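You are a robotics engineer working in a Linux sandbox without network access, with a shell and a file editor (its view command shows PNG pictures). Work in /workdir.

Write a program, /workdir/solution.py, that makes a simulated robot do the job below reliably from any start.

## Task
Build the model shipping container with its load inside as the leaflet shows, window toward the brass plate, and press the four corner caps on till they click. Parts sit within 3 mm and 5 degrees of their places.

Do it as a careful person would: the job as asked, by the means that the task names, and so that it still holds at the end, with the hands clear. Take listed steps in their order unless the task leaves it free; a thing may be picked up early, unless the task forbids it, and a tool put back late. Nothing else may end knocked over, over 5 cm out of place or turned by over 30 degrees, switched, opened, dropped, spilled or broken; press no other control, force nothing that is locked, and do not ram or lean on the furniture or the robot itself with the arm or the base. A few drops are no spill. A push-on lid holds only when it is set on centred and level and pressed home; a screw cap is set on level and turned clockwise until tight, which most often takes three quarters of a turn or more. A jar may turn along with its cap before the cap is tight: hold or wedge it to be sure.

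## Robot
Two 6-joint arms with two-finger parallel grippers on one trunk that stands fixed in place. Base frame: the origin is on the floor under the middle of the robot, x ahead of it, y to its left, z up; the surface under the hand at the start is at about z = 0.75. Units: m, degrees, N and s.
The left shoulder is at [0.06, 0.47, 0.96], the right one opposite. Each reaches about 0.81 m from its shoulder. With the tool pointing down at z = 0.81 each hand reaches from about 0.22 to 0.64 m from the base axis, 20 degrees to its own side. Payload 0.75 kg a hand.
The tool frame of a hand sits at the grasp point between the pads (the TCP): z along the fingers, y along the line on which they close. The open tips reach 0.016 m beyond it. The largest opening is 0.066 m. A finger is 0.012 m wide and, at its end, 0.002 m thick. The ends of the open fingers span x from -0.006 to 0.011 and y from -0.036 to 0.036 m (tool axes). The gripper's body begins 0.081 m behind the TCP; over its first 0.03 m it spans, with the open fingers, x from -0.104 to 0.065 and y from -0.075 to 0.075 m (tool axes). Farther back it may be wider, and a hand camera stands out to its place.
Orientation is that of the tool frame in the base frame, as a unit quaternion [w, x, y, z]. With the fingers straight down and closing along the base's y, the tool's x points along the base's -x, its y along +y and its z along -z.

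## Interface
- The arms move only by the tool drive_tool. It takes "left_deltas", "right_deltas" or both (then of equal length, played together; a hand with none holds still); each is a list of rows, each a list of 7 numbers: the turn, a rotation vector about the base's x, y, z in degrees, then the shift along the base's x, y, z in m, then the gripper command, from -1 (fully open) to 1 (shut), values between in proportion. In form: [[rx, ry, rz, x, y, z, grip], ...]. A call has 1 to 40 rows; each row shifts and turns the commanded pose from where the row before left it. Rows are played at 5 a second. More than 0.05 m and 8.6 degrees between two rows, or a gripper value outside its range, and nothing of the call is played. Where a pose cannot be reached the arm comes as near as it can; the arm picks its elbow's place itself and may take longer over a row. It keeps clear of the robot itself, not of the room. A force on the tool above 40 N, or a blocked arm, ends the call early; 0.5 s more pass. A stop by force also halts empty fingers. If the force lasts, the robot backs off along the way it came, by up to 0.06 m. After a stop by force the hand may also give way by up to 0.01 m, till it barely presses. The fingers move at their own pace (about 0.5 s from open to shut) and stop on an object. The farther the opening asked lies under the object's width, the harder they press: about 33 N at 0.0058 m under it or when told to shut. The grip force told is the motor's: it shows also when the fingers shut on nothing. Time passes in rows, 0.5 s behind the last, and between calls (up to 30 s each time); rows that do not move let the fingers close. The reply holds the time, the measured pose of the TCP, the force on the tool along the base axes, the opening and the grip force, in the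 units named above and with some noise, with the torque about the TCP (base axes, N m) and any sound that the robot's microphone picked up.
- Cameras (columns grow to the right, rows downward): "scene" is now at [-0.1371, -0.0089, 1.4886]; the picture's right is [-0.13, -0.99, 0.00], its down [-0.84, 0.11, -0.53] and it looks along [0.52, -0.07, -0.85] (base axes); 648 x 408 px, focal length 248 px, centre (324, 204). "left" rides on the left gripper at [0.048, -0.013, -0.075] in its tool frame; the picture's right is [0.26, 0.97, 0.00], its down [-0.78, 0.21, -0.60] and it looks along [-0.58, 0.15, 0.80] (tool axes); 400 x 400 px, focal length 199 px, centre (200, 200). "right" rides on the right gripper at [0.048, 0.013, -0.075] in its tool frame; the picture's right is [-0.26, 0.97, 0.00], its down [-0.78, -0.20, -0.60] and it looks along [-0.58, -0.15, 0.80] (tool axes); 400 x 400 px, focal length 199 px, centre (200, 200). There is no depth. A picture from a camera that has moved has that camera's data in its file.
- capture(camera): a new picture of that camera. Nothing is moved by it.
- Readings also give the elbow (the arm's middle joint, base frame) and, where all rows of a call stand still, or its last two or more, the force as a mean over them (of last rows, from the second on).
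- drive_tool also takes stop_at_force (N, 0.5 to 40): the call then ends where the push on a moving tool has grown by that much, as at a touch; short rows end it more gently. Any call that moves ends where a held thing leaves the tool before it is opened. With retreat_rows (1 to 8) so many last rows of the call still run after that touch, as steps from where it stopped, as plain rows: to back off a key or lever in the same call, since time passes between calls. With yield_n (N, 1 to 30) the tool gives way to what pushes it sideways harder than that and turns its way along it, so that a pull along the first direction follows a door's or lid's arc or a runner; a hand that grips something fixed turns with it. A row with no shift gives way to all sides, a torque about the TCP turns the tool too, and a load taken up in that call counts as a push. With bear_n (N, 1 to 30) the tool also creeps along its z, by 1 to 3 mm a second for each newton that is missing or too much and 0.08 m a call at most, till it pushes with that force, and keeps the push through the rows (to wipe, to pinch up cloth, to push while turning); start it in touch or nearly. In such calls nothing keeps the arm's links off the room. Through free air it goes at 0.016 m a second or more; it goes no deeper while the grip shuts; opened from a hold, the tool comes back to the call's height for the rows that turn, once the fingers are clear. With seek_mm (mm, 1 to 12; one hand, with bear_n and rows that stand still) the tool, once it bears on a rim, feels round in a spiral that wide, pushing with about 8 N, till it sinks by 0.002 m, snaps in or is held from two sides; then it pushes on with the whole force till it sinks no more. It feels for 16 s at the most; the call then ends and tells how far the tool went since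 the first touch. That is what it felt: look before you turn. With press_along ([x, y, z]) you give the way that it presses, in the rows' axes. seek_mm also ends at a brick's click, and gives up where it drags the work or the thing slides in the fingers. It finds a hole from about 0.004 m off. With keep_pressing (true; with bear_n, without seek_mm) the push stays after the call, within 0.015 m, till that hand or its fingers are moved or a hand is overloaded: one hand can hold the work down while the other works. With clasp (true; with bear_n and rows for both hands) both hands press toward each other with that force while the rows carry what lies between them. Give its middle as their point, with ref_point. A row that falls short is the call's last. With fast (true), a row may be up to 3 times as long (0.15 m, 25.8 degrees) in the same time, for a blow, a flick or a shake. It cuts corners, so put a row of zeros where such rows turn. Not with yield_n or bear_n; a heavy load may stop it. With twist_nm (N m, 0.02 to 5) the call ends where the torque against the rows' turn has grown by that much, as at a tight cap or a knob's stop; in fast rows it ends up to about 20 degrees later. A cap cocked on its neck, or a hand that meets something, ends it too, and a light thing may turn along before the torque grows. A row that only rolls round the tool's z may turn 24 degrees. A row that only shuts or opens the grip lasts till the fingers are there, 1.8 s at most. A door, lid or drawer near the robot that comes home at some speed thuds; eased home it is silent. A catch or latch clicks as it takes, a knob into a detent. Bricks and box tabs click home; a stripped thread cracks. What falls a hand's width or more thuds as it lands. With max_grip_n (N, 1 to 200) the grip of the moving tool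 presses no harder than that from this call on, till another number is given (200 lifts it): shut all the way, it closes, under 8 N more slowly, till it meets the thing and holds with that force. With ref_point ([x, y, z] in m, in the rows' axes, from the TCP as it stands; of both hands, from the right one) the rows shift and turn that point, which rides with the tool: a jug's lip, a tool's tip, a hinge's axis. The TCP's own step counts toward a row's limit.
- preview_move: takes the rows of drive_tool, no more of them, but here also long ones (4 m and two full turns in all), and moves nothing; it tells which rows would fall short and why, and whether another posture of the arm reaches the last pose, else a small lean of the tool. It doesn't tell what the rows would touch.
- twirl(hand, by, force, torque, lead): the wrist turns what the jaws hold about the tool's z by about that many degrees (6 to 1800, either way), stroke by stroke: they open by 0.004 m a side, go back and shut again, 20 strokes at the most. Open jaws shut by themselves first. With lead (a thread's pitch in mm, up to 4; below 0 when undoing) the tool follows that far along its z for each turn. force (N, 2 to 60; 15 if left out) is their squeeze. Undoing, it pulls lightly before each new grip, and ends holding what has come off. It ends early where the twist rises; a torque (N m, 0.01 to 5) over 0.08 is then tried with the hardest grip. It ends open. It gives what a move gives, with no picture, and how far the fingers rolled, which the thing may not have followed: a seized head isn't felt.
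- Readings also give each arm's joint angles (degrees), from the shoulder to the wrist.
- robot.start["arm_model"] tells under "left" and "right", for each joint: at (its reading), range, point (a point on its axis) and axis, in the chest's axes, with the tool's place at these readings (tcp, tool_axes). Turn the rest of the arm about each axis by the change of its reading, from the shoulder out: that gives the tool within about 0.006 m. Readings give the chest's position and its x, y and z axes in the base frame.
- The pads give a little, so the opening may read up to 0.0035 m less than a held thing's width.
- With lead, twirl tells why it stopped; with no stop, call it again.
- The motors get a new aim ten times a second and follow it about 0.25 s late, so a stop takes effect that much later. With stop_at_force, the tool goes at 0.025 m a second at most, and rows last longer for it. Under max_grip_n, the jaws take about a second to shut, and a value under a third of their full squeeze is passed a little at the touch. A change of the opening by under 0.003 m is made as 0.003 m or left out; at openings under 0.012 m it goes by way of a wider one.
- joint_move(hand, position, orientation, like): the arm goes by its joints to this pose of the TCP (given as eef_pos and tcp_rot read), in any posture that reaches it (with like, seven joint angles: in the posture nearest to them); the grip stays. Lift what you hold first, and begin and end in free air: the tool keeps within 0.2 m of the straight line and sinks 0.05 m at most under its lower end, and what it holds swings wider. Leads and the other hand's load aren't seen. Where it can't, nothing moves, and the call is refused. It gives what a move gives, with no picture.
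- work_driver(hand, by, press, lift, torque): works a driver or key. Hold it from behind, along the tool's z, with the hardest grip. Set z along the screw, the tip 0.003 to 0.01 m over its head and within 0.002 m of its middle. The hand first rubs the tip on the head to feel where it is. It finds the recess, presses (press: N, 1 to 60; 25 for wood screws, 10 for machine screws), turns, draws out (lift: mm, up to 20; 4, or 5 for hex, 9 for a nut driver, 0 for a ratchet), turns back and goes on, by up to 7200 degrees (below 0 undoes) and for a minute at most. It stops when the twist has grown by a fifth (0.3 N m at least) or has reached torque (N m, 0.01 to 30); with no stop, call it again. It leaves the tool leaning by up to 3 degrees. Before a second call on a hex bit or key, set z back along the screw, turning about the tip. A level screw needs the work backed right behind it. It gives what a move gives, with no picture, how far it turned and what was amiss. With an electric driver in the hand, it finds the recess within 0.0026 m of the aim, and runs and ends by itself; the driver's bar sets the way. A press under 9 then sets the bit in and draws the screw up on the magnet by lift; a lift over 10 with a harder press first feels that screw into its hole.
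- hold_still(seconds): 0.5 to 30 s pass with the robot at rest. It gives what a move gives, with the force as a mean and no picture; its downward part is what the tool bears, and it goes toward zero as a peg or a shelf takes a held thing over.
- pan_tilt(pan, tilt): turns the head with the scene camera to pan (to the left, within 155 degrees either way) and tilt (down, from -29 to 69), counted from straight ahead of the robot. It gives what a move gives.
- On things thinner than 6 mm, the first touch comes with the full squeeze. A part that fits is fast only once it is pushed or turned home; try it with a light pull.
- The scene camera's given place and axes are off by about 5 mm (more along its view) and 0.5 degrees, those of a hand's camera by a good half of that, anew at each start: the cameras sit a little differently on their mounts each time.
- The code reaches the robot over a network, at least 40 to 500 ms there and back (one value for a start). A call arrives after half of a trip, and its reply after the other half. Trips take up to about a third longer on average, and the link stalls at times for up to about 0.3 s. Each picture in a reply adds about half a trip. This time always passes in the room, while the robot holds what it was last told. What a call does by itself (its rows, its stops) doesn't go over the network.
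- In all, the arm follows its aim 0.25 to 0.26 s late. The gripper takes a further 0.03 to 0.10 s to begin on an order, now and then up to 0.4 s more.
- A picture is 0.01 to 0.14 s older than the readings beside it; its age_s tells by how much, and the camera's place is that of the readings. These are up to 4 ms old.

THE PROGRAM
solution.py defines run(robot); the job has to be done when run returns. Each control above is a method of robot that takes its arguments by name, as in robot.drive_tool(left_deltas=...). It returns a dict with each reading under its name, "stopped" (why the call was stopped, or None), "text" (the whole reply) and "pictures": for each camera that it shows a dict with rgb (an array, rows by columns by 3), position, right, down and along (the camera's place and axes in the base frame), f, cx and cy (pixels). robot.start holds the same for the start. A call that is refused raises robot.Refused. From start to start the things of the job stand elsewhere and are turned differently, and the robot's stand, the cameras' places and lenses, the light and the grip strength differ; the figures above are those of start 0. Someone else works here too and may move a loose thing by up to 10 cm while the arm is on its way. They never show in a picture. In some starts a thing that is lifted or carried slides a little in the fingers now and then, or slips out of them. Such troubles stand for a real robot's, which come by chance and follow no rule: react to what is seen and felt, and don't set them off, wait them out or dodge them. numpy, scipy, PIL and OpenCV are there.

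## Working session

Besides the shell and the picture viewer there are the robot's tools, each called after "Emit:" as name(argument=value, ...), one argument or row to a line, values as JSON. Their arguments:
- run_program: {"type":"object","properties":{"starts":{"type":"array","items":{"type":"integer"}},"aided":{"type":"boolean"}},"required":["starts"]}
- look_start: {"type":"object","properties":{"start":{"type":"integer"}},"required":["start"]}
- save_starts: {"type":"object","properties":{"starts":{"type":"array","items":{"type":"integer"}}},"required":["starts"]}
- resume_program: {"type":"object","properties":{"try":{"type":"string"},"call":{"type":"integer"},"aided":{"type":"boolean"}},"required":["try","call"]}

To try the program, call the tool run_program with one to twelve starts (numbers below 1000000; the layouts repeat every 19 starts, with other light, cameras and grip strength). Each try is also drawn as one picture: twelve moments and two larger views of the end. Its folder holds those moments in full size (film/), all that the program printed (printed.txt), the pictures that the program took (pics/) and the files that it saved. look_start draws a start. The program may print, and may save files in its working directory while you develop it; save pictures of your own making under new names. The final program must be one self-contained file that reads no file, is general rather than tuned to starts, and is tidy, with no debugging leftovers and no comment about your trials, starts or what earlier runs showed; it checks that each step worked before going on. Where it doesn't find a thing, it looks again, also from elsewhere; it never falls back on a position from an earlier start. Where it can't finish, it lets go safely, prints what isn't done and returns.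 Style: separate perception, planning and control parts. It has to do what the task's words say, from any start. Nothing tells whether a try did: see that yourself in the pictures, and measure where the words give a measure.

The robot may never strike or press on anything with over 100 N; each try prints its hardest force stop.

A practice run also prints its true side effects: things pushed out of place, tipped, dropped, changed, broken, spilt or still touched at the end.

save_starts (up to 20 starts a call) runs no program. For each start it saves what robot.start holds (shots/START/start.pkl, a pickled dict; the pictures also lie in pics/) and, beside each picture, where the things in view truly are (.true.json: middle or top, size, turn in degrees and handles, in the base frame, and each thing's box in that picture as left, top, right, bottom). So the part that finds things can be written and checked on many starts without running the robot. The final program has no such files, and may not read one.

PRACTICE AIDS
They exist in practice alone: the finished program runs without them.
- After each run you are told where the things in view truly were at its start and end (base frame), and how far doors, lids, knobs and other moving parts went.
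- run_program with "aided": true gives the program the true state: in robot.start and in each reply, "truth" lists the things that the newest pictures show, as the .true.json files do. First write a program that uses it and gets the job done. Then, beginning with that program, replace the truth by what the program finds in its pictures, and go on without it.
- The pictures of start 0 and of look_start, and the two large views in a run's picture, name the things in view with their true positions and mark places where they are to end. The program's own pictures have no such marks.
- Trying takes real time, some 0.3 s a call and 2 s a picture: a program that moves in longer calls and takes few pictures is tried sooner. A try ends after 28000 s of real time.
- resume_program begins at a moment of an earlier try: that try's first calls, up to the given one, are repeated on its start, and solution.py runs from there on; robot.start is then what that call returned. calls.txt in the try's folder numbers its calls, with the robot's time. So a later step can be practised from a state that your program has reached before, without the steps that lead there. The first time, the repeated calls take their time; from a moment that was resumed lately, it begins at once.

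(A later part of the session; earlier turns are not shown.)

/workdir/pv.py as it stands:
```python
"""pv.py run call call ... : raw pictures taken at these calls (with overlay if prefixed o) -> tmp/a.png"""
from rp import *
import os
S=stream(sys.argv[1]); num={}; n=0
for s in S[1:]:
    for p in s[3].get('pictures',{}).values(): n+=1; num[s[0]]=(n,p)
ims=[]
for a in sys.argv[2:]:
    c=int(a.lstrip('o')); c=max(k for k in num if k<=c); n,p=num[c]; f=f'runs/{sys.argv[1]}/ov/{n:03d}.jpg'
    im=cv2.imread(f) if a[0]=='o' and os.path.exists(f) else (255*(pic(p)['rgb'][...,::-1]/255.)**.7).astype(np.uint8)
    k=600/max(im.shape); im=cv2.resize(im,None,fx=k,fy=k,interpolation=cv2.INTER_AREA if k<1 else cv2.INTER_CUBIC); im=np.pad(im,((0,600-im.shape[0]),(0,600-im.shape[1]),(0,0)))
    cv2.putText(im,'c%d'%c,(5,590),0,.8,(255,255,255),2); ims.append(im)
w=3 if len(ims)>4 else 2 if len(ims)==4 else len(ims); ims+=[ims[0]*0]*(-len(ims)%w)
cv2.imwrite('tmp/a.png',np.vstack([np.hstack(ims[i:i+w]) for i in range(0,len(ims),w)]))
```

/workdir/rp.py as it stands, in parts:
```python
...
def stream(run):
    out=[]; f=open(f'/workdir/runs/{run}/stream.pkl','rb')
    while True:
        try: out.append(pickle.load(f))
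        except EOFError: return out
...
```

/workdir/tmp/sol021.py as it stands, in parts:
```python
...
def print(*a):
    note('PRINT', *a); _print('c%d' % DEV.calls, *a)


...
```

View /workdir/tmp/a.png

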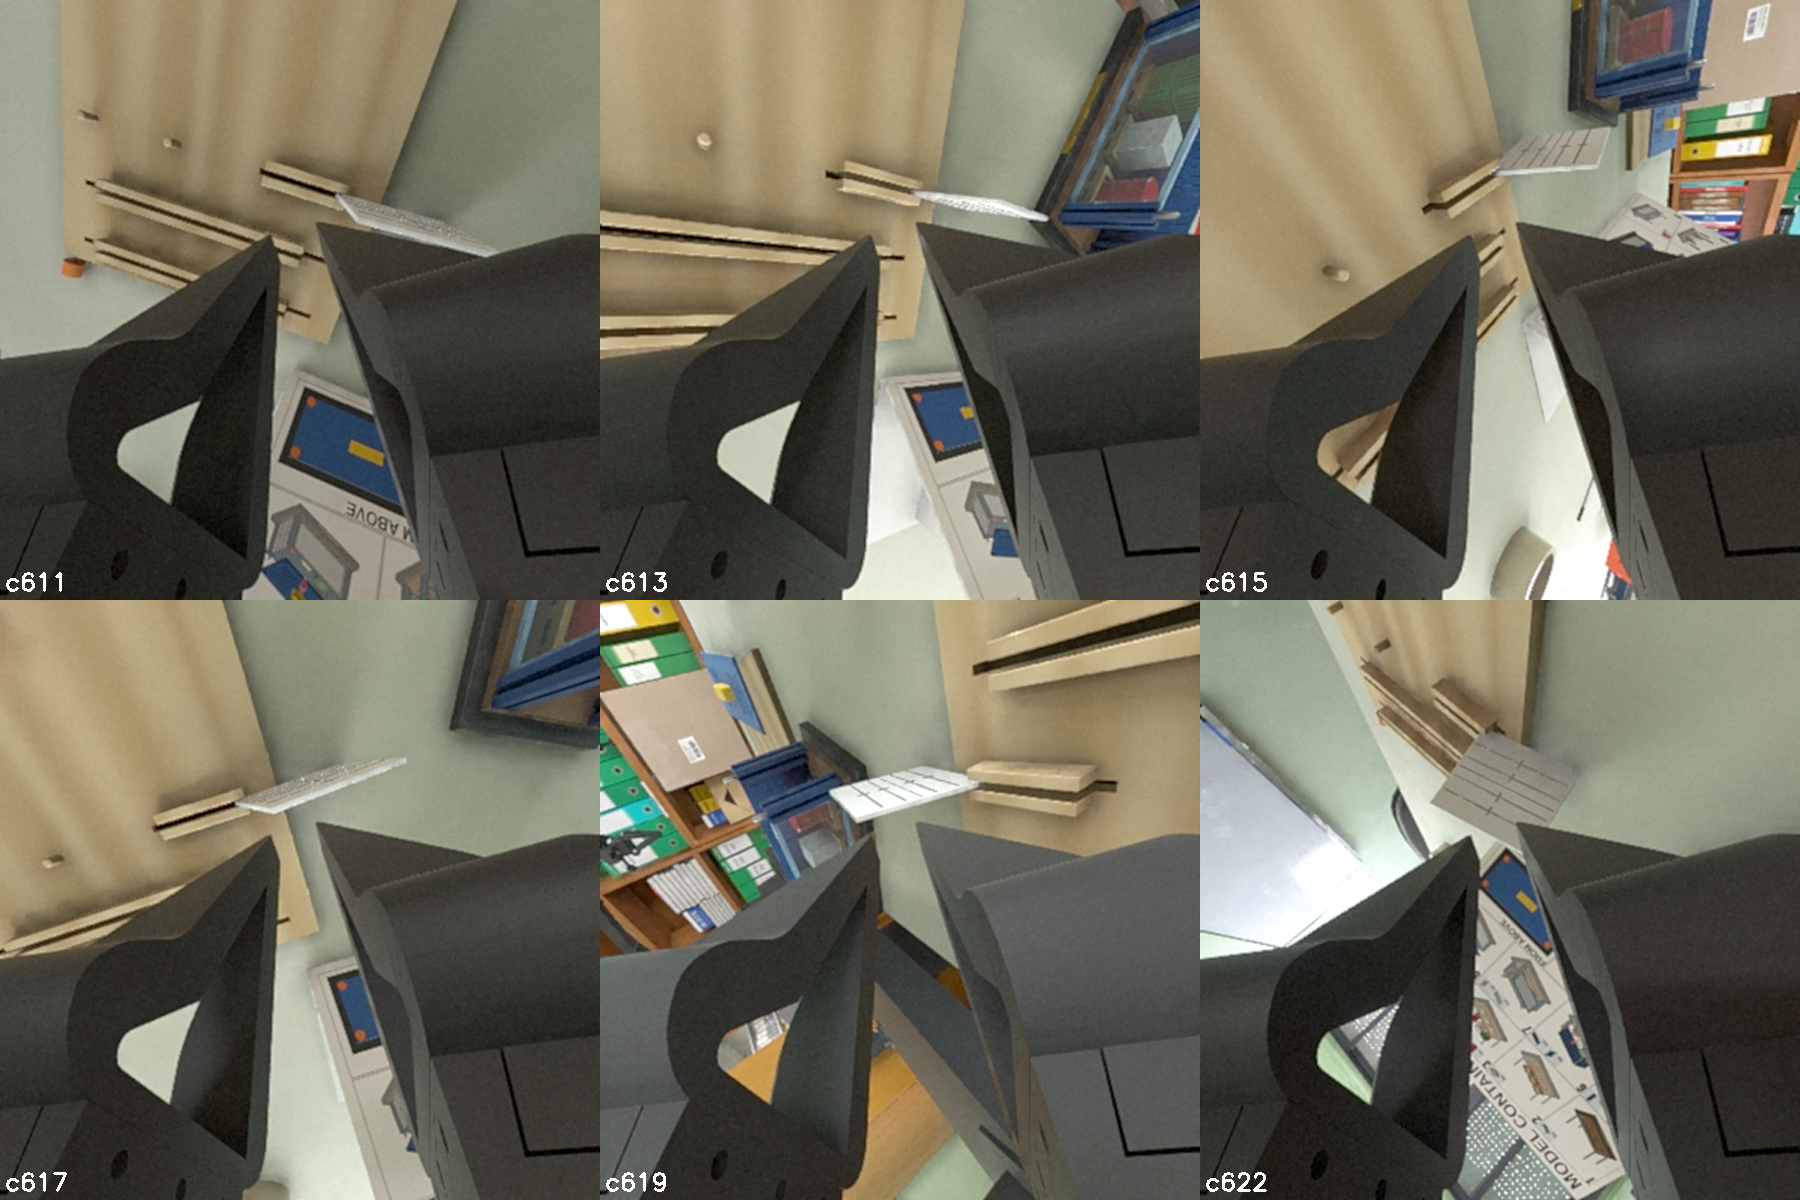

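```bash
cd /workdir && awk '/=== FILL marble/{f=1} f' runs/021_start63/log.txt | grep -v "  saw " | cut -c1-200 | head -24; python3 - <<'E'
import sys; sys.path.insert(0,'/workdir')
from rp import *
S=stream('021_start63'); last=None
for c,ctl,kw,r,t in S:
    if 217<=c<=229:
        print(c,ctl,{k:(len(v) if isinstance(v,list) else v) for k,v in kw.items()},r.get('clock'),r.get('right_eef_pos'),r.get('right_gripper_width'),r.get('right_contact_force'),r.get('stopped'),[(x['name'][-6:],x['centre'],x['tilt']) for x in t or [] if 'door' in x['name'] or 'marble' in x['name']])
E
```

```text
c216 p70 t512  === FILL marble block [0.    0.    0.029] plinth [ 0.347 -0.067 -0.375]
c216 p70 t512  plan direct 0.011
c216 p70 t512  move marble block right [ 0.382 -0.533  0.784] 0.048 True
c221 p71 t530  settled 0 [-0.17 -0.03 -0.76  1.07 -0.27  0.  ]
c223 p71 t534  settled 1 [ 0.148 -0.282 -0.139 -0.164  0.394  0.031]
c224 p71 t536  shut 35.500
c226 p71 t542  REPLY drive_tool stopped in row 14 (right hand): the held thing left the tool; the commanded pose is now the measured one stopped in row 14 (right hand): the held thing left the tool; t
c227 p71 t543  PRINT Trouble: the right arm was stopped (stopped in row 14 (right hand): the held thing left the tool; the commanded pose is now the measured one).
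c237 p75 t562  found marble block 0.913 0.939 [ 0.426 -0.431  0.784] 0.054
c243 p78 t582  found marble block 0.943 0.912 [ 0.426 -0.431  0.784] 0.010
c243 p78 t582  plan direct 0.333
c243 p78 t582  move marble block right [ 0.426 -0.431  0.784] 0.010 True
c246 p79 t591  settled 0 [-0.09 -0.18  0.22 -1.62  0.19  0.2 ]
c248 p79 t596  settled 1 [ 0.097  0.304 -0.285  0.201 -0.    -0.12 ]
c249 p79 t597  shut 35.500
c254 p81 t614  reconsider marble block 2 [1.83 0.9 ] [1.73 0.91] [-0.776 -0.261 -0.379 -0.211  0.218 -0.073]
c254 p81 t614  lined up marble block 2 [1.08 0.27 0.17 0.73 0.87 2.11] 2.232
c263 p81 t630  settled 9 [ 0.32  0.01 -0.12  0.51  0.26 -1.9 ]
c265 p83 t630  reconsider marble block 2 [1.79 0.9 ] [1.69 0.89] [-0.063  0.142 -0.005 -0.076 -0.015 -0.044]
c272 p83 t642  settled 7 [ 0.32 -0.28 -0.11  0.57  0.18 -1.01]
c274 p85 t642  reconsider marble block 2 [1.76 0.87] [1.66 0.87] [-0.014  0.056  0.014 -0.019  0.015 -0.116]
c275 p85 t644  dip marble block [-0.18 -0.17 -0.16  0.2  -1.53 -4.87]
c277 p85 t647  settled 2 [-0.047 -0.168 -0.172 -0.159 -0.604 -0.586]
c281 p87 t652  seat marble block [-0.1   -0.053 -0.144  0.017  0.114  0.044] 0.092
217 drive_tool {'right_deltas': 22} 518.0 [0.3596, -0.4998, 1.0498] 0.0561 [0.5, -0.5, -1.1] None [(' block', [0.388, -0.532, 0.785], 0), (' panel', [0.458, -0.375, 0.796], 0)]
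218 drive_tool {'left_deltas': 29} 524.5 [0.36, -0.5, 1.0501] 0.0561 [-0.3, -0.6, 0.5] None [(' block', [0.388, -0.532, 0.785], 0), (' panel', [0.458, -0.375, 0.796], 0)]
219 drive_tool {'right_deltas': 2} 525.7 [0.3598, -0.501, 1.05] 0.0491 [1.0, 0.2, -0.3] None [(' block', [0.388, -0.532, 0.785], 0), (' panel', [0.458, -0.375, 0.796], 0)]
220 drive_tool {'right_deltas': 18} 529.9 [0.3902, -0.5333, 0.8442] 0.0491 [-0.7, -0.5, -0.9] None [(' block', [0.388, -0.532, 0.785], 0), (' panel', [0.458, -0.375, 0.796], 0)]
221 capture {'camera': 'right'} None None None None None [(' block', [0.388, -0.532, 0.785], 0), (' panel', [0.458, -0.375, 0.796], 0)]
222 drive_tool {'right_deltas': 10} 532.8 [0.3905, -0.5335, 0.8083] 0.0491 [-1.2, 0.8, -1.7] None [(' block', [0.388, -0.532, 0.785], 0), (' panel', [0.458, -0.375, 0.796], 0)]
223 drive_tool {'right_deltas': 5} 534.4 [0.3916, -0.5334, 0.8043] 0.0491 [-0.7, 0.6, -0.5] None [(' block', [0.388, -0.532, 0.785], 0), (' panel', [0.458, -0.375, 0.796], 0)]
224 drive_tool {'max_grip_n': 200, 'right_deltas': 3} 535.7 [0.3916, -0.5337, 0.8043] 0.0355 [0.1, -0.7, -0.6] None [(' block', [0.388, -0.532, 0.785], 0), (' panel', [0.458, -0.375, 0.796], 0)]
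225 drive_tool {'right_deltas': 10} 538.3 [0.391, -0.5333, 0.827] 0.0355 [-0.1, -1.0, -2.3] None [(' block', [0.387, -0.532, 0.808], 0), (' panel', [0.458, -0.375, 0.796], 0)]
226 drive_tool {'right_deltas': 35} 542.3 [0.4522, -0.3562, 0.9377] 0.0 [0.2, -0.1, -0.3] stopped in row 14 (right hand): the held thing left the tool; the commanded pose is now the measured one [(' block', [0.432, -0.43, 0.785], 0), (' panel', [0.458, -0.303, 0.8], 112)]
227 joint_move {'hand': 'right', 'position': 3, 'orientation': 4, 'like': 7} 543.1 [0.4523, -0.3562, 0.9377] 0.0 [1.1, 0.4, 1.3] None [(' block', [0.432, -0.43, 0.785], 0), (' panel', [0.458, -0.303, 0.8], 112)]
228 drive_tool {'right_deltas': 2} 544.3 [0.4527, -0.3558, 0.9378] 0.0416 [0.4, 0.5, 0.0] None [(' block', [0.432, -0.43, 0.785], 0), (' panel', [0.458, -0.303, 0.8], 112)]
229 drive_tool {'right_deltas': 11} 547.1 [0.4529, -0.356, 0.9766] 0.0416 [1.1, -0.1, 0.2] None [(' block', [0.432, -0.43, 0.785], 0), (' panel', [0.458, -0.303, 0.8], 112)]
```

```bash
cd /workdir && for f in runs/01[78]_*/log.txt runs/02*/log.txt; do awk -v f=$f '/ move /{last=$0; n++} /left the tool/&&/REPLY/{split(last,a," "); print f, $1, "lift", n, a[5], a[6]} /has slipped out/{split(last,a," "); print f,$1,"lift", n,"SLIPPED",a[5],a[6]} END{print f,"total",n}' $f; done | sed 's/runs\///; s/\/log.txt//' | grep -v total; for f in runs/018_*/log.txt runs/02*/log.txt; do grep -c " move " $f; done | paste -sd+ | bc
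```

```text
017_start1 c109 lift   
017_start12 c341 lift   
017_start16 c151 lift   
017_start16 c191 lift   
017_start7 c219 lift   
017_start8 c203 lift   
018_start20 c479 lift 14 window right
018_start21 c638 lift 7 pallet right
018_start21 c1304 lift 10 pallet right
018_start21 c1560 lift 11 pallet right
018_start32 c157 lift 3 pallet right
020_start33 c299 lift 7 bin left
020_start33 c323 lift 8 bin left
020_start44 c217 lift 8 marble block
020_start44 c297 lift 11 bin right
020_start48 c722 lift 20 cap right
021_start54 c431 lift 10 post right
021_start54 c484 lift 13 post right
021_start57 c112 lift 1 pallet left
021_start62 c128 lift 3 pallet right
021_start63 c226 lift 9 marble blockbash: bc: command not found
```

```bash
cd /workdir && for f in runs/018_*/log.txt runs/02*/log.txt; do grep -c " move " $f; done | awk '{s+=$1} END{print s}'; grep -v "  saw " runs/018_start20/log.txt | awk '/=== FILL window/{f=1} f' | cut -c1-220 | head -30; grep -v "  saw " runs/020_start33/log.txt | awk '/=== FILL long/{f=1} f' | cut -c1-200 | head -40
```

```text
778
c470 p125 t1069  === FILL window [ 0.    -0.043  0.023] plinth [ 0.412 -0.067 -0.447]
c470 p125 t1069  plan direct 0.345
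c470 p125 t1069  move window right [ 0.558 -0.35   0.796] 2.431 True
c475 p126 t1080  settled 1 [ 0.078  0.078  0.012  0.122 -0.648  0.538]
c477 p126 t1084  settled 1 [-0.202  0.068 -0.1    0.207 -0.384  0.038]
c478 p126 t1087  shut 3.400
c479 p126 t1090  REPLY drive_tool stopped in row 11 (right hand): the held thing left the tool; the commanded pose is now the measured one stopped in row 11 (right hand): the held thing left the tool; the commanded pose 
c480 p126 t1091  PRINT Trouble: the right arm was stopped (stopped in row 11 (right hand): the held thing left the tool; the commanded pose is now the measured one).
c490 p130 t1114  found window 0.862 0.672 [ 0.561 -0.351  0.798] 0.180
c496 p133 t1129  found window 1.065 0.721 [ 0.56 -0.35  0.8 ] 0.358
c496 p133 t1129  plan direct 0.525
c496 p133 t1129  move window right [ 0.56 -0.35  0.8 ] 0.358 True
c501 p134 t1141  settled 1 [ 0.07  0.14 -0.25 -0.76 -0.92  0.19]
c503 p134 t1146  settled 1 [-0.175  0.058 -0.149 -0.211  0.58   0.3  ]
c504 p134 t1149  shut 3.400
c509 p136 t1164  follow window 2 [1.63 0.74] [1.54 0.77]
c509 p136 t1164  lined up window 2 [-0.01  0.01 -0.01 -0.47 -0.02  1.71]
c515 p136 t1175  settled 5 [ 0.14 -0.14 -0.05  0.53  0.51 -1.19]
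c517 p138 t1175  follow window 2 [1.43 0.68] [1.59 0.8 ]
c520 p138 t1181  settled 3 [ 0.297 -0.063  0.052 -0.254 -0.202 -0.397]
c522 p140 t1181  follow window 2 [1.7  0.81] [1.59 0.81]
c523 p140 t1184  dip window [ 0.03  0.14 -0.08 -1.11 -0.26 -4.07]
c525 p140 t1192  lower window 0 [-0.16  0.16 -0.16 -0.16 -0.48 45.31]
c526 p140 t1195  lower window 0 [ 0.11  0.07  0.03  0.04 -0.2  10.38]
c527 p140 t1197  lower window 0 [ 0.29 -0.03 -0.06  0.23  0.96  0.5 ]
c530 p141 t1201  seat window [ 0.39 -0.26  0.09  0.5   1.12  0.14] 0.642
c530 p141 t1201  SNAP 530 cpu 80.706
c530 p141 t1201  === FILL door [0.113 0.    0.023] plinth [ 0.411 -0.067 -0.448]
c530 p141 t1201  plan direct 0.425
c530 p141 t1201  move door right [ 0.51  -0.276  0.796] 0.238 True
c584 p154 t1368  === FILL long wall [0.    0.043 0.023] plinth [ 0.38  -0.01  -0.036]
c584 p154 t1368  plan direct 1.429
c584 p154 t1368  move long wall right [ 0.593 -0.257  0.796] 2.262 True
c589 p155 t1383  settled 0 [ 1.99  0.28 -0.83 -0.58  0.08  0.31]
c591 p155 t1387  settled 1 [-0.098  0.361  0.041 -0.019 -0.282 -0.561]
c592 p155 t1389  shut 3.300
c597 p157 t1405  reconsider long wall 2 [1.93 0.98] [1.86 0.93]
c597 p157 t1405  lined up long wall 2 [-0.13 -0.79  0.08 -0.7   1.17 -3.05]
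c603 p157 t1416  settled 5 [ 0.13  0.73 -0.11 -0.48  0.2   2.94]
c605 p159 t1416  reconsider long wall 2 [1.93 0.98] [1.81 0.95]
c611 p159 t1427  settled 5 [-0.36  0.78  0.41  0.91  1.45 -1.31]
c613 p161 t1427  reconsider long wall 2 [1.91 0.98] [1.81 0.94]
c619 p161 t1438  settled 5 [-0.58  0.63  0.45  0.07  2.14  1.07]
c620 p161 t1440  dip long wall [-0.73  0.75  0.42 -0.12  2.22  1.3 ]
c621 p161 t1442  dip long wall [-1.21  1.03  0.51 -0.57  2.58 -4.72]
c623 p161 t1450  lower long wall 0 [ 0.28 -0.09  0.72 -2.67  3.66 50.02]
c624 p161 t1454  lower long wall 4 [ 1.53 -1.46  1.62  0.26 10.34 38.22]
c625 p161 t1457  lower long wall 8 [ 0.91 -1.15  1.19  1.94  6.2  17.09]
c626 p161 t1459  lower long wall 12 [ 0.85 -1.02  0.98  1.85  6.03 13.61]
c631 p162 t1467  settled 3 [-0.24  0.28  0.65 -1.62  1.41  0.46]
c634 p163 t1471  track 0.905 [  0.8 944. ] [  0.75 944.  ]
c634 p163 t1471  seat long wall [-0.33 -0.09 -0.07 -0.    0.46 17.67] 17.851
c637 p164 t1482  track 0.901 [   0.47 1312.  ] [   0.4 1308. ]
c637 p164 t1482  PRINT Trouble: the model has been moved.
c639 p165 t1486  plinth [  0.22   0.54  -0.01 148.44] [  0.24   0.37  -0.14 167.75] [  0.22   0.54  -0.01 148.89] [  0.17   0.35  -0.15 175.73]
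c642 p166 t1492  plinth [ 0.25  0.54 -0.24 90.65] [  0.15   0.42  -0.17 170.83] [ 0.22  0.54 -0.25 83.2 ] [  0.15   0.37  -0.03 167.7 ]
c644 p167 t1498  plinth [ 0.26  0.62 -0.32 90.92] [  0.27   0.39  -0.01 173.01] [ 0.26  0.64 -0.32 91.31] [  0.3    0.65  -0.29 105.8 ]
c647 p168 t1505  plinth [ 0.25  0.54 -0.25 89.94] [  0.19   0.42  -0.19 174.85] [ 0.22  0.54 -0.23 87.63] [ 0.23  0.54 -0.24 85.03]
c659 p174 t1537  found long wall 0.680 0.605 [ 0.264 -0.018  0.796] 0.806
c665 p177 t1551  found long wall 0.756 0.565 [0.366 0.038 0.795] 33.266
c672 p180 t1574  found long wall 0.637 0.511 [0.38 0.03 0.81] 40.385
c678 p183 t1589  found long wall 0.639 0.625 [ 0.264 -0.008  0.796] 2.349
c684 p186 t1604  found long wall 0.675 0.567 [0.38 0.04 0.8 ] 32.154
c695 p191 t1632  found long wall 0.627 0.696 [ 0.392 -0.002  0.796] 3.988
c711 p199 t1674  found long wall 0.596 0.647 [0.428 0.046 0.796] 0.159
c717 p202 t1689  found long wall 0.516 0.687 [ 0.35 -0.02  0.8 ] 4.438
c765 p223 t1823  found long wall 0.769 0.512 [0.554 0.489 0.796] 2.672
c777 p229 t1852  found long wall 0.575 0.591 [0.453 0.041 0.794] 29.965
c783 p232 t1873  found long wall 0.754 0.517 [ 0.5  -0.07  0.82] 13.296
c790 p235 t1897  found long wall 0.662 0.577 [0.38 0.04 0.82] 44.826
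```

```bash
cd /workdir && awk '/=== FILL cap/{f=1} f' runs/021_start53/log.txt | cut -c1-170 | awk '{c=substr($1,2)+0} c>=735 && c<=850' | head -90
```

```text
c739 p204 t1682  settled 8 [-0.402 -0.196 -0.007  0.371  0.044  0.346]
c741 p206 t1682    saw r board:0.94/88 roof:0.99/94 2
c741 p206 t1682    saw l plint:0.96/24 roof:0.84/339 post:0.94/93 cap:0.69/17 5
c741 p206 t1682    saw r cap*:0.44/23 1
c741 p206 t1682    saw l cap*:0.77/13 1
c741 p206 t1682    saw r cap*:0.79/26 1
c741 p206 t1682    saw l cap*:0.56/14 1
c741 p206 t1682  reconsider cap 2 [0.87 0.51] [0.642 0.66 ] [45.19  0.04  0.74 -0.14  5.93  0.19]
c745 p206 t1689  settled 4 [-0.569 -0.121 -0.098  0.259  0.027 -0.566]
c747 p208 t1689    saw r board:0.88/88 roof:0.99/94 2
c747 p208 t1689    saw l plint:0.93/23 roof:0.86/338 post:0.96/93 cap:0.59/17 5
c747 p208 t1689    saw r cap*:0.48/24 1
c747 p208 t1689    saw l cap*:0.62/13 1
c747 p208 t1689    saw r cap*:0.88/26 1
c747 p208 t1689    saw l cap*:0.70/10 1
c747 p208 t1689  reconsider cap 2 [0.83 0.49] [0.82 0.76] [43.94 -1.14  0.03  0.07  5.84 -0.31]
c748 p208 t1692  dip cap [-0.52 -0.19 -0.23  0.59  0.67  1.87]
c749 p208 t1694  dip cap [-0.45 -0.19 -0.09  0.49  1.12  0.87]
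c749 p208 t1694  miss cap 2 [-0.43 -0.07 -0.19  0.31  0.85  0.  ] [False False]
c755 p208 t1704  settled 5 [-1.12 -0.08 -0.07 -0.06 -0.27  0.11]
c757 p210 t1704    saw r board:0.94/87 roof:0.99/90 2
c757 p210 t1704    saw l plint:0.88/24 roof:0.86/338 post:0.95/93 cap:0.70/17 5
c757 p210 t1704    saw r cap*:0.36/26 1
c757 p210 t1704    saw l cap*:0.69/13 1
c757 p210 t1704    saw r cap*:0.41/30 1
c757 p210 t1704    saw l cap*:0.82/11 1
c757 p210 t1704  reconsider cap 2 [0.83 0.43] [0.798 0.485] [11.44 -0.18 -0.12  0.25  1.57 -0.31]
c758 p210 t1707  dip cap [-0.95 -0.16  0.39  0.68 -1.2   0.51]
c759 p210 t1709  dip cap [-0.89 -0.19  0.44  0.8  -0.67  0.22]
c759 p210 t1709  miss cap 3 [-1.04 -0.12  0.37  0.56 -1.28  0.01] [False False]
c766 p210 t1721  settled 6 [-0.82 -0.41  0.03  0.25 -0.52 -0.85]
c768 p212 t1721    saw r board:0.92/86 roof:0.99/89 2
c768 p212 t1721    saw l plint:0.87/21 roof:0.86/337 post:0.96/91 cap:0.76/17 5
c768 p212 t1721    saw r cap*:0.46/31 1
c768 p212 t1721    saw l cap*:0.54/13 1
c768 p212 t1721    saw r cap*:0.75/21 1
c768 p212 t1721    saw l cap*:0.74/12 1
c768 p212 t1721  reconsider cap 2 [0.777 0.451] [0.88 0.69] [19.54 -0.94  0.93 -0.17  0.85 -1.42]
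c770 p212 t1726  PRINT Trying again, as the cap has slid in the fingers.
c773 p213 t1734    saw l plint:0.82/264 roof:0.82/148 long :1.00/46 short:1.00/9 post:0.95/132 post:0.85/78 6
c778 p215 t1752    saw r plint:0.99/80 roof:0.95/44 post:0.86/121 cap:0.71/14 5
c778 p215 t1752    saw l plint:0.85/37 roof:0.82/263 long :1.00/8 post:0.97/79 cap:0.77/13 6
c778 p215 t1752    saw r cap*:0.73/22 1
c778 p215 t1752    saw l cap*:0.21/9 1
c778 p215 t1752    saw r cap*:0.57/21 1
c778 p215 t1752    saw l cap*:0.42/12 1
c778 p215 t1752  reconsider cap 2 [0.86 0.52] [0.82 0.47] [ 0.235  0.068 -0.123 -0.271  0.126  0.128]
c778 p215 t1752  lined up cap 2 [ 0.22 -0.4  -0.14  0.18  0.2  -7.73] 5.964
c790 p215 t1774  settled 11 [-0.39  0.77  0.2  -3.43  1.27  1.75]
c792 p217 t1774    saw r plint:0.95/90 roof:0.87/111 post:0.91/121 cap:0.73/8 5
c792 p217 t1774    saw l plint:0.90/30 roof:0.90/261 long :0.94/7 post:0.97/79 cap:0.69/13 6
c792 p217 t1774    saw r cap*:0.67/21 1
c792 p217 t1774    saw l cap*:0.50/6 1
c792 p217 t1774    saw r cap*:0.64/20 1
c792 p217 t1774    saw l cap*:0.55/11 1
c792 p217 t1774  reconsider cap 2 [0.92 0.57] [0.84 0.55] [-0.21 -0.38 -0.19  0.25 -0.23 -5.68]
c804 p217 t1794  settled 11 [-0.82 -1.46 -0.37 -1.6   1.07  1.88]
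c806 p219 t1794    saw r plint:0.99/77 roof:0.96/96 post:0.93/120 cap:0.60/10 5
c806 p219 t1794    saw l plint:0.88/31 roof:0.89/262 long :1.00/6 post:0.95/78 cap:0.69/13 6
c806 p219 t1794    saw r cap*:0.71/21 1
c806 p219 t1794    saw l cap*:0.50/6 1
c806 p219 t1794    saw r cap*:0.65/20 1
c806 p219 t1794    saw l cap*:0.55/11 1
c806 p219 t1794  reconsider cap 2 [0.98 0.6 ] [0.83 0.56] [-0.7  -0.98  0.31  0.43 -0.17 -5.26]
c818 p219 t1815  settled 11 [-1.46 -0.72 -0.75 -0.58  1.19  1.73]
c819 p219 t1817  dip cap [-1.07 -1.08 -0.54 -2.23  2.51  4.29]
c820 p219 t1819  dip cap [-0.99 -1.65 -0.2  -3.93  3.29  4.06]
c820 p219 t1819  miss cap 1 [-1.46 -0.72 -0.75 -0.58  1.19  1.73] [False False]
c833 p219 t1841  settled 11 [-0.47  0.63 -0.03 -1.71  0.57  1.6 ]
c835 p221 t1841    saw r plint:0.97/84 roof:0.90/93 post:0.93/121 cap:0.57/9 5
c835 p221 t1841    saw l plint:0.97/31 roof:0.88/262 long :1.00/6 post:0.96/78 cap:0.69/13 6
c835 p221 t1841    saw r cap*:0.78/21 1
c835 p221 t1841    saw l cap*:0.66/7 1
c835 p221 t1841    saw r cap*:0.62/21 1
c835 p221 t1841    saw l cap*:0.55/11 1
c835 p221 t1841  reconsider cap 2 [1.05 0.68] [0.86 0.54] [ 0.42 -0.88 -0.08  0.14  0.31 -5.23]
c847 p221 t1861  settled 11 [-1.34 -0.38 -0.58  0.17  0.99  2.25]
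c849 p223 t1861    saw r plint:0.99/75 roof:0.89/74 post:0.91/121 cap:0.89/9 5
c849 p223 t1861    saw l plint:0.90/32 roof:0.87/262 long :0.99/6 post:0.97/78 cap:0.62/13 6
c849 p223 t1861    saw r cap*:0.71/21 1
c849 p223 t1861    saw l cap*:0.43/7 1
c849 p223 t1861    saw r cap*:0.62/21 1
c849 p223 t1861    saw l cap*:0.50/9 1
c849 p223 t1861  reconsider cap 2 [0.97 0.58] [0.84 0.53] [ 0.16 -1.02  0.16  0.33 -0.11 -2.72]
```

```bash
cd /workdir && awk '/=== FILL cap/{f=1} f' runs/021_start60/log.txt | cut -c1-170 | awk '{c=substr($1,2)+0} c>=760 && c<=830' | head -60
```

```text
c761 p199 t1829  settled 5 [ 0.046 -0.121 -0.056 -0.589 -0.064  0.21 ]
c763 p201 t1829    saw r plint:1.00/71 board:0.59/82 roof:0.94/87 3
c763 p201 t1829    saw l plint:0.88/197 roof:0.96/240 long :1.00/44 short:1.00/11 post:0.91/100 post:0.82/62 cap:0.52/23 post:0.88/161 10
c763 p201 t1829    saw r cap*:0.60/29 1
c763 p201 t1829    saw l cap*:0.76/17 1
c763 p201 t1829    saw r cap*:0.60/28 1
c763 p201 t1829    saw l cap*:0.76/17 1
c763 p201 t1829  reconsider cap 2 [1.19 0.62] [1.09 0.62] [-0.583  0.733 -0.157 -0.088 -0.063 -0.034]
c764 p201 t1832  dip cap [-0.13  0.19 -0.3  -1.06 -0.59  2.  ]
c765 p201 t1834  dip cap [-0.01 -0.05  0.19 -1.9  -1.96  1.53]
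c765 p201 t1834  miss cap 6 [-0.493 -0.026 -0.513  0.716 -0.081  0.146] [False False]
c772 p201 t1848  settled 6 [ 0.182 -0.411 -0.292 -0.199  0.562 -0.044]
c774 p203 t1848    saw r plint:0.99/72 roof:0.94/87 3
c774 p203 t1848    saw l plint:0.88/195 roof:0.96/241 long :1.00/44 short:1.00/11 post:0.88/100 post:0.84/62 cap:0.48/23 post:0.87/161 10
c774 p203 t1848    saw r cap*:0.60/28 1
c774 p203 t1848    saw l cap*:0.84/18 1
c774 p203 t1848    saw r cap*:0.65/29 1
c774 p203 t1848    saw l cap*:0.84/17 1
c774 p203 t1848  reconsider cap 2 [1.24 0.65] [1.16 0.67] [ 0.784  0.134  0.129 -0.039  0.258  0.121]
c775 p203 t1851  dip cap [ 0.35 -0.41 -0.31 -2.01 -2.49  1.61]
c776 p203 t1853  dip cap [ 0.66 -0.75  0.18 -3.37 -3.75  0.77]
c776 p203 t1853  miss cap 7 [-0.04 -0.49 -0.85 -0.04 -1.4   0.05] [False False]
c779 p203 t1860  PRINT Trying again, as the cap does not go in.
c782 p204 t1870    saw l plint:0.97/254 roof:0.87/345 long :1.00/45 post:0.96/80 post:0.85/67 cap:0.83/12 post:1.00/26 7
c787 p206 t1891    saw r plint:1.00/76 roof:0.93/128 3
c787 p206 t1891    saw l plint:0.90/189 board:0.52/16 roof:0.95/248 long :1.00/43 short:1.00/9 post:0.91/100 post:0.88/62 cap:0.57/23 post:0.93/102 10
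c787 p206 t1891    saw r cap*:0.73/28 1
c787 p206 t1891    saw l cap*:0.63/14 1
c787 p206 t1891    saw r cap*:0.68/28 1
c787 p206 t1891    saw l cap*:0.71/19 1
c787 p206 t1891  reconsider cap 2 [1.05 0.65] [1.08 0.65] [ 0.96 -0.39  0.09 -0.05 -0.07 -0.45]
c787 p206 t1891  lined up cap 2 [-1.22  0.52 -0.31  0.46  0.16  0.54] 5.825
c790 p206 t1899  settled 3 [ 0.201 -0.175 -0.225  0.357 -0.18   0.423]
c792 p208 t1899    saw r plint:0.99/71 board:0.60/83 roof:0.94/87 3
c792 p208 t1899    saw l plint:0.89/191 roof:0.89/243 long :1.00/43 short:1.00/10 post:0.95/100 post:0.76/62 cap:0.70/23 post:0.93/104 10
c792 p208 t1899    saw r cap*:0.65/28 1
c792 p208 t1899    saw l cap*:0.76/17 1
c792 p208 t1899    saw r cap*:0.61/28 1
c792 p208 t1899    saw l cap*:0.76/17 1
c792 p208 t1899  reconsider cap 2 [1.23 0.65] [1.1  0.62] [-0.37   0.275  0.295 -0.212  0.071  0.06 ]
c793 p208 t1902  dip cap [-0.04 -0.09  0.2  -1.13 -1.3   1.61]
c794 p208 t1904  dip cap [ 0.18 -0.09  0.29 -2.37 -2.01  0.94]
c794 p208 t1904  miss cap 1 [-0.203 -0.17  -0.224  0.329 -0.319  0.618] [False False]
c797 p208 t1910  settled 2 [-0.89 -0.19 -0.19  0.4   0.47 -0.03]
c799 p210 t1910    saw r plint:0.99/72 board:0.55/121 roof:0.94/85 3
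c799 p210 t1910    saw l plint:0.89/189 roof:0.90/245 long :1.00/43 short:1.00/9 post:0.89/100 post:0.79/62 cap:0.70/23 post:0.87/102 10
c799 p210 t1910    saw r cap*:0.68/27 1
c799 p210 t1910    saw l cap*:0.88/17 1
c799 p210 t1910    saw r cap*:0.69/27 1
c799 p210 t1910    saw l cap*:0.77/17 1
c799 p210 t1910  reconsider cap 2 [1.28 0.71] [1.11 0.68] [ 0.255  0.472 -0.083 -0.568  0.029  0.094]
c804 p210 t1921  settled 5 [-1.5  -0.01 -0.08 -0.13  0.15  1.14]
c806 p212 t1921    saw r plint:0.99/72 roof:0.93/85 3
c806 p212 t1921    saw l plint:0.89/190 board:0.58/18 roof:0.92/244 long :1.00/43 short:1.00/9 post:0.87/100 post:0.90/62 cap:0.70/23 post:0.91/102 10
c806 p212 t1921    saw r cap*:0.63/27 1
c806 p212 t1921    saw l cap*:0.69/18 1
c806 p212 t1921    saw r cap*:0.66/28 1
c806 p212 t1921    saw l cap*:0.69/18 1
c806 p212 t1921  reconsider cap 2 [1.16 0.61] [1.08 0.63] [ 0.721 -0.286 -0.268 -0.149  0.083  0.131]
c812 p212 t1933  settled 6 [-1.57 -0.04 -0.1   0.13  0.06  0.62]
```

```bash
cd /workdir && for s in 53 60; do awk '/=== FILL cap/{f=1} f' runs/021_start$s/log.txt | grep -v "  saw \|reconsider\|settled\|dip \|miss " | cut -c1-170 | head -34; done; python3 - <<'E'
import sys; sys.path.insert(0,'/workdir')
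from rp import *
for run,a,b in ('021_start53',690,1010),('021_start60',670,930):
    S=stream(run); last=None
    for c,ctl,kw,r,t in S:
        if a<=c<=b:
            for x in t or []:
                if 'cap' in x['name'] and (last is None or abs(x['tilt']-last['tilt'])>4): print(run,c,x['centre'],x['yaw'],x['tilt']); last=x
E
```

```text
c612 p170 t1356  === FILL cap [-0.113 -0.043  0.112] plinth [ 0.39 -0.05 -1.  ]
c612 p170 t1356  plan direct 0.777
c612 p170 t1356  move cap right [ 0.36  -0.358  0.769] 0.016 True
c620 p171 t1381  shut 15.600
c625 p173 t1394  lined up cap 2 [ 0.81  0.39  0.06  1.66 -0.12 -1.76] 0.781
c630 p175 t1402  press 0 [ 0.37  0.18  0.26 -0.04  0.41  3.18] False
c631 p175 t1404  REPLY drive_tool None heard: snap
c631 p175 t1404  press 6 [-0.03  0.09  0.1   0.28 -0.27  2.02] True
c633 p175 t1408  SNAP 633 cpu 88.296
c633 p175 t1408  === FILL cap [-0.113  0.043  0.112] plinth [ 0.39 -0.05 -1.01]
c633 p175 t1408  plan direct 0.809
c633 p175 t1408  move cap left [0.436 0.237 0.769] 0.033 True
c643 p176 t1435  shut 15.600
c648 p178 t1447  lined up cap 2 [ 0.19 -0.26  0.35 -0.14  1.21 -2.98] 0.889
c654 p180 t1457  press 0 [ 0.18 -0.4  -0.1  -0.15  0.2   3.06] False
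c655 p180 t1459  REPLY drive_tool None heard: snap
c655 p180 t1459  press 6 [-0.06  0.26 -0.11 -0.87  0.09  2.16] True
c657 p180 t1463  SNAP 657 cpu 90.842
c657 p180 t1463  === FILL cap [ 0.113 -0.043  0.112] plinth [ 0.39 -0.05 -1.  ]
c665 p183 t1495  found cap 1.007 0.947 [ 0.424 -0.496  0.758] 89.960
c671 p186 t1518  found cap 0.937 0.688 [ 0.313 -0.298  0.757] 0.142
c671 p186 t1518  plan direct 4.439
c671 p186 t1518  move cap right [ 0.424 -0.496  0.758] 89.960 True
c678 p187 t1535  shut 15.600
c683 p189 t1551  lined up cap 2 [ 0.29 -0.4   0.13  1.91  0.07 -2.43] 0.656
c690 p191 t1562  REPLY drive_tool None heard: snap
c690 p191 t1562  press 0 [ 0.18  0.38 -0.16  0.01  0.65  2.47] True
c692 p191 t1566  SNAP 692 cpu 96.028
c692 p191 t1566  === FILL cap [0.113 0.043 0.112] plinth [ 0.39 -0.05 -1.  ]
c692 p191 t1566  plan direct 1.255
c692 p191 t1566  move cap right [ 0.313 -0.298  0.757] 0.143 True
c702 p195 t1596  found cap 0.947 0.655 [ 0.31  -0.298  0.755] 13.594
c702 p195 t1596  plan direct 1.915
c702 p195 t1596  move cap right [ 0.31  -0.298  0.755] 13.594 True
c643 p171 t1586  === FILL cap [-0.113 -0.043  0.112] plinth [ 0.3  -0.11 -1.69]
c643 p171 t1586  plan direct 0.653
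c643 p171 t1586  move cap left [0.384 0.161 0.77 ] 0.018 True
c651 p172 t1609  shut 15.700
c656 p174 t1622  lined up cap 2 [ 0.82 -1.47  0.04 -0.12  1.16  0.34] 0.781
c670 p178 t1645  REPLY drive_tool None heard: snap
c670 p178 t1645  press 0 [-0.1   0.02  0.18 -0.38 -0.14  1.79] True
c672 p178 t1650  SNAP 672 cpu 93.303
c672 p178 t1650  === FILL cap [-0.113  0.043  0.112] plinth [ 0.3  -0.11 -1.69]
c672 p178 t1650  plan direct 1.591
c672 p178 t1650  move cap right [ 0.258 -0.552  0.757] 0.051 True
c680 p179 t1675  shut 15.800
c685 p181 t1692  lined up cap 2 [12.84 -3.88  0.38  0.55  2.12 -2.32] 0.861
c690 p183 t1708  lined up cap 2 [ 0.311 -0.029 -0.063  0.774  0.704 -0.087] 0.662
c779 p203 t1860  PRINT Trying again, as the cap does not go in.
c787 p206 t1891  lined up cap 2 [-1.22  0.52 -0.31  0.46  0.16  0.54] 5.825
c911 p228 t2103  PRINT Trouble: the cap does not go in.
c917 p230 t2128  lined up cap 2 [-1.05  0.5   0.05  0.   -0.27 -6.52] 5.817
c918 p230 t2133  lower cap 0 [ 0.88 -0.76 -0.11  2.5   3.21  7.53]
c924 p231 t2155  plan direct 1.593
c924 p231 t2155  move cap right [ 0.542 -0.212  0.757] 1.115 True
c935 p235 t2193  found cap 1.138 0.949 [ 0.542 -0.213  0.758] 89.974
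c935 p235 t2193  plan by a stopover 11.366 inf [[ 0.87  0.5   0.  ] [ 0.37 -0.34  0.77]]
c935 p235 t2193  move cap right [ 0.542 -0.213  0.758] 89.974 False
c942 p236 t2225  shut 15.800
c947 p238 t2238  lined up cap 2 [ 0.    1.25  0.05  2.07 -0.36 -0.75] 0.889
c948 p238 t2242  lower cap 0 [ 0.09 -0.42 -0.15 -0.13 -0.6   2.16]
c950 p238 t2247  plan direct 4.300
c950 p238 t2247  move cap right [ 0.382 -0.339  0.77 ] 89.661 True
c956 p239 t2268  shut 15.800
c961 p241 t2285  lined up cap 2 [-0.13 -0.54  0.14 -2.21  0.44  0.93] 0.889
c967 p243 t2297  press 0 [-0.02  0.23 -0.27 -0.63  0.68  2.48] False
c968 p243 t2299  REPLY drive_tool None heard: snap
c968 p243 t2299  press 6 [ 0.01  0.15 -0.05 -0.3  -0.09  1.68] True
```

```bash
cd /workdir && python3 pv.py 021_start53 o695 696 700 702 o704 o741; awk '/=== FILL cap/{f=1} f' runs/021_start53/log.txt | cut -c1-170 | awk '{c=substr($1,2)+0} c>=692 && c<=736' | grep -v "cap\*"; cp tmp/a.png tmp/b.png;  python3 pv.py 021_start60 o676 o684 o685 o689 o690 o763
```

```text
c692 p191 t1566  SNAP 692 cpu 96.028
c692 p191 t1566  === FILL cap [0.113 0.043 0.112] plinth [ 0.39 -0.05 -1.  ]
c692 p191 t1566  plan direct 1.255
c692 p191 t1566  move cap right [ 0.313 -0.298  0.757] 0.143 True
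c696 p192 t1580    saw r board:0.27/148 cap:0.60/33 2
c698 p193 t1583    saw r plint:0.88/23 board:0.77/144 2
c700 p194 t1588    saw r plint:0.80/112 roof:0.89/115 windo:0.88/210 short:0.75/8 post:0.98/64 post:0.84/37 cap:0.59/11 8
c702 p195 t1596    saw r plint:0.89/127 roof:0.89/38 windo:0.94/99 post:0.93/14 post:0.84/55 6
c702 p195 t1596    saw r cap:0.87/31 1
c702 p195 t1596    saw r cap:0.41/33 1
c702 p195 t1596    saw r cap:0.93/33 1
c702 p195 t1596    saw r cap:0.43/23 1
c702 p195 t1596    saw r cap:0.75/33 1
c702 p195 t1596    saw r cap:0.63/33 1
c702 p195 t1596    saw r cap:0.79/34 1
c702 p195 t1596    saw r cap:0.46/34 1
c702 p195 t1596    saw r cap:0.77/33 1
c702 p195 t1596    saw r cap:0.70/33 1
c702 p195 t1596    saw r cap:0.87/33 1
c702 p195 t1596    saw r cap:0.46/23 1
c702 p195 t1596  found cap 0.947 0.655 [ 0.31  -0.298  0.755] 13.594
c702 p195 t1596  plan direct 1.915
c702 p195 t1596  move cap right [ 0.31  -0.298  0.755] 13.594 True
c704 p196 t1605    saw r board:0.70/109 cap:0.65/33 2
c705 p196 t1607  settled 1 [-1.35 -0.25 -0.09  0.08 -0.38  0.08]
c707 p196 t1612  settled 1 [-0.155 -0.181  0.119 -0.751  0.216 -0.554]
c708 p196 t1613  shut 15.800
c713 p198 t1626    saw r plint:0.74/18 roof:1.00/136 4
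c713 p198 t1626    saw l plint:0.70/24 roof:0.86/261 post:0.98/99 cap:0.58/17 5
c713 p198 t1626  reconsider cap 2 [0.539 0.437] [0.764 0.486] [16.38 -0.35  0.44  0.27  8.21  6.86]
c713 p198 t1626  lined up cap 2 [-16.15   0.28  -0.45   0.1   -8.08  -2.65] 0.889
c718 p200 t1641    saw r board:0.91/103 roof:0.93/126 2
c718 p200 t1641    saw l plint:0.72/74 roof:0.90/127 long :1.00/33 post:0.93/104 5
c718 p200 t1641  reconsider cap 2 [0.85 0.37] [0.96 0.58] [-6.26  0.61  0.68 -0.32 -1.08 -0.75]
c718 p200 t1641  lined up cap 2 [ 6.63 -0.64 -0.79  1.06  1.66  4.04] 0.741
c723 p202 t1656    saw r board:0.91/94 roof:0.96/125 2
c723 p202 t1656    saw l plint:1.00/25 roof:0.81/342 post:0.94/93 cap:0.62/17 5
c723 p202 t1656  reconsider cap 2 [0.91 0.52] [0.786 0.488] [ 7.27 -0.42  0.08  0.1   0.65  0.34]
c723 p202 t1656  lined up cap 2 [-0.262  0.098 -0.02  -0.556 -0.171  0.172] 0.506
c726 p202 t1662  settled 3 [-0.538  0.002  0.155 -0.497 -0.282 -0.479]
c728 p204 t1662    saw r board:0.89/88 roof:0.99/86 2
c728 p204 t1662    saw l plint:0.91/22 roof:0.85/342 post:0.96/95 cap:0.59/17 5
c728 p204 t1662  reconsider cap 2 [0.9  0.54] [0.675 0.41 ] [ 8.99  0.29 -0.73 -0.04  0.58  1.05]
c729 p204 t1664  dip cap [-0.4    0.013  0.168 -0.535  0.729  0.795]
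c730 p204 t1666  dip cap [-0.48 -0.08  0.18 -0.42  1.02  0.8 ]
c730 p204 t1666  miss cap 1 [-0.465  0.077  0.122 -0.583 -0.041  0.004] [False False]
```

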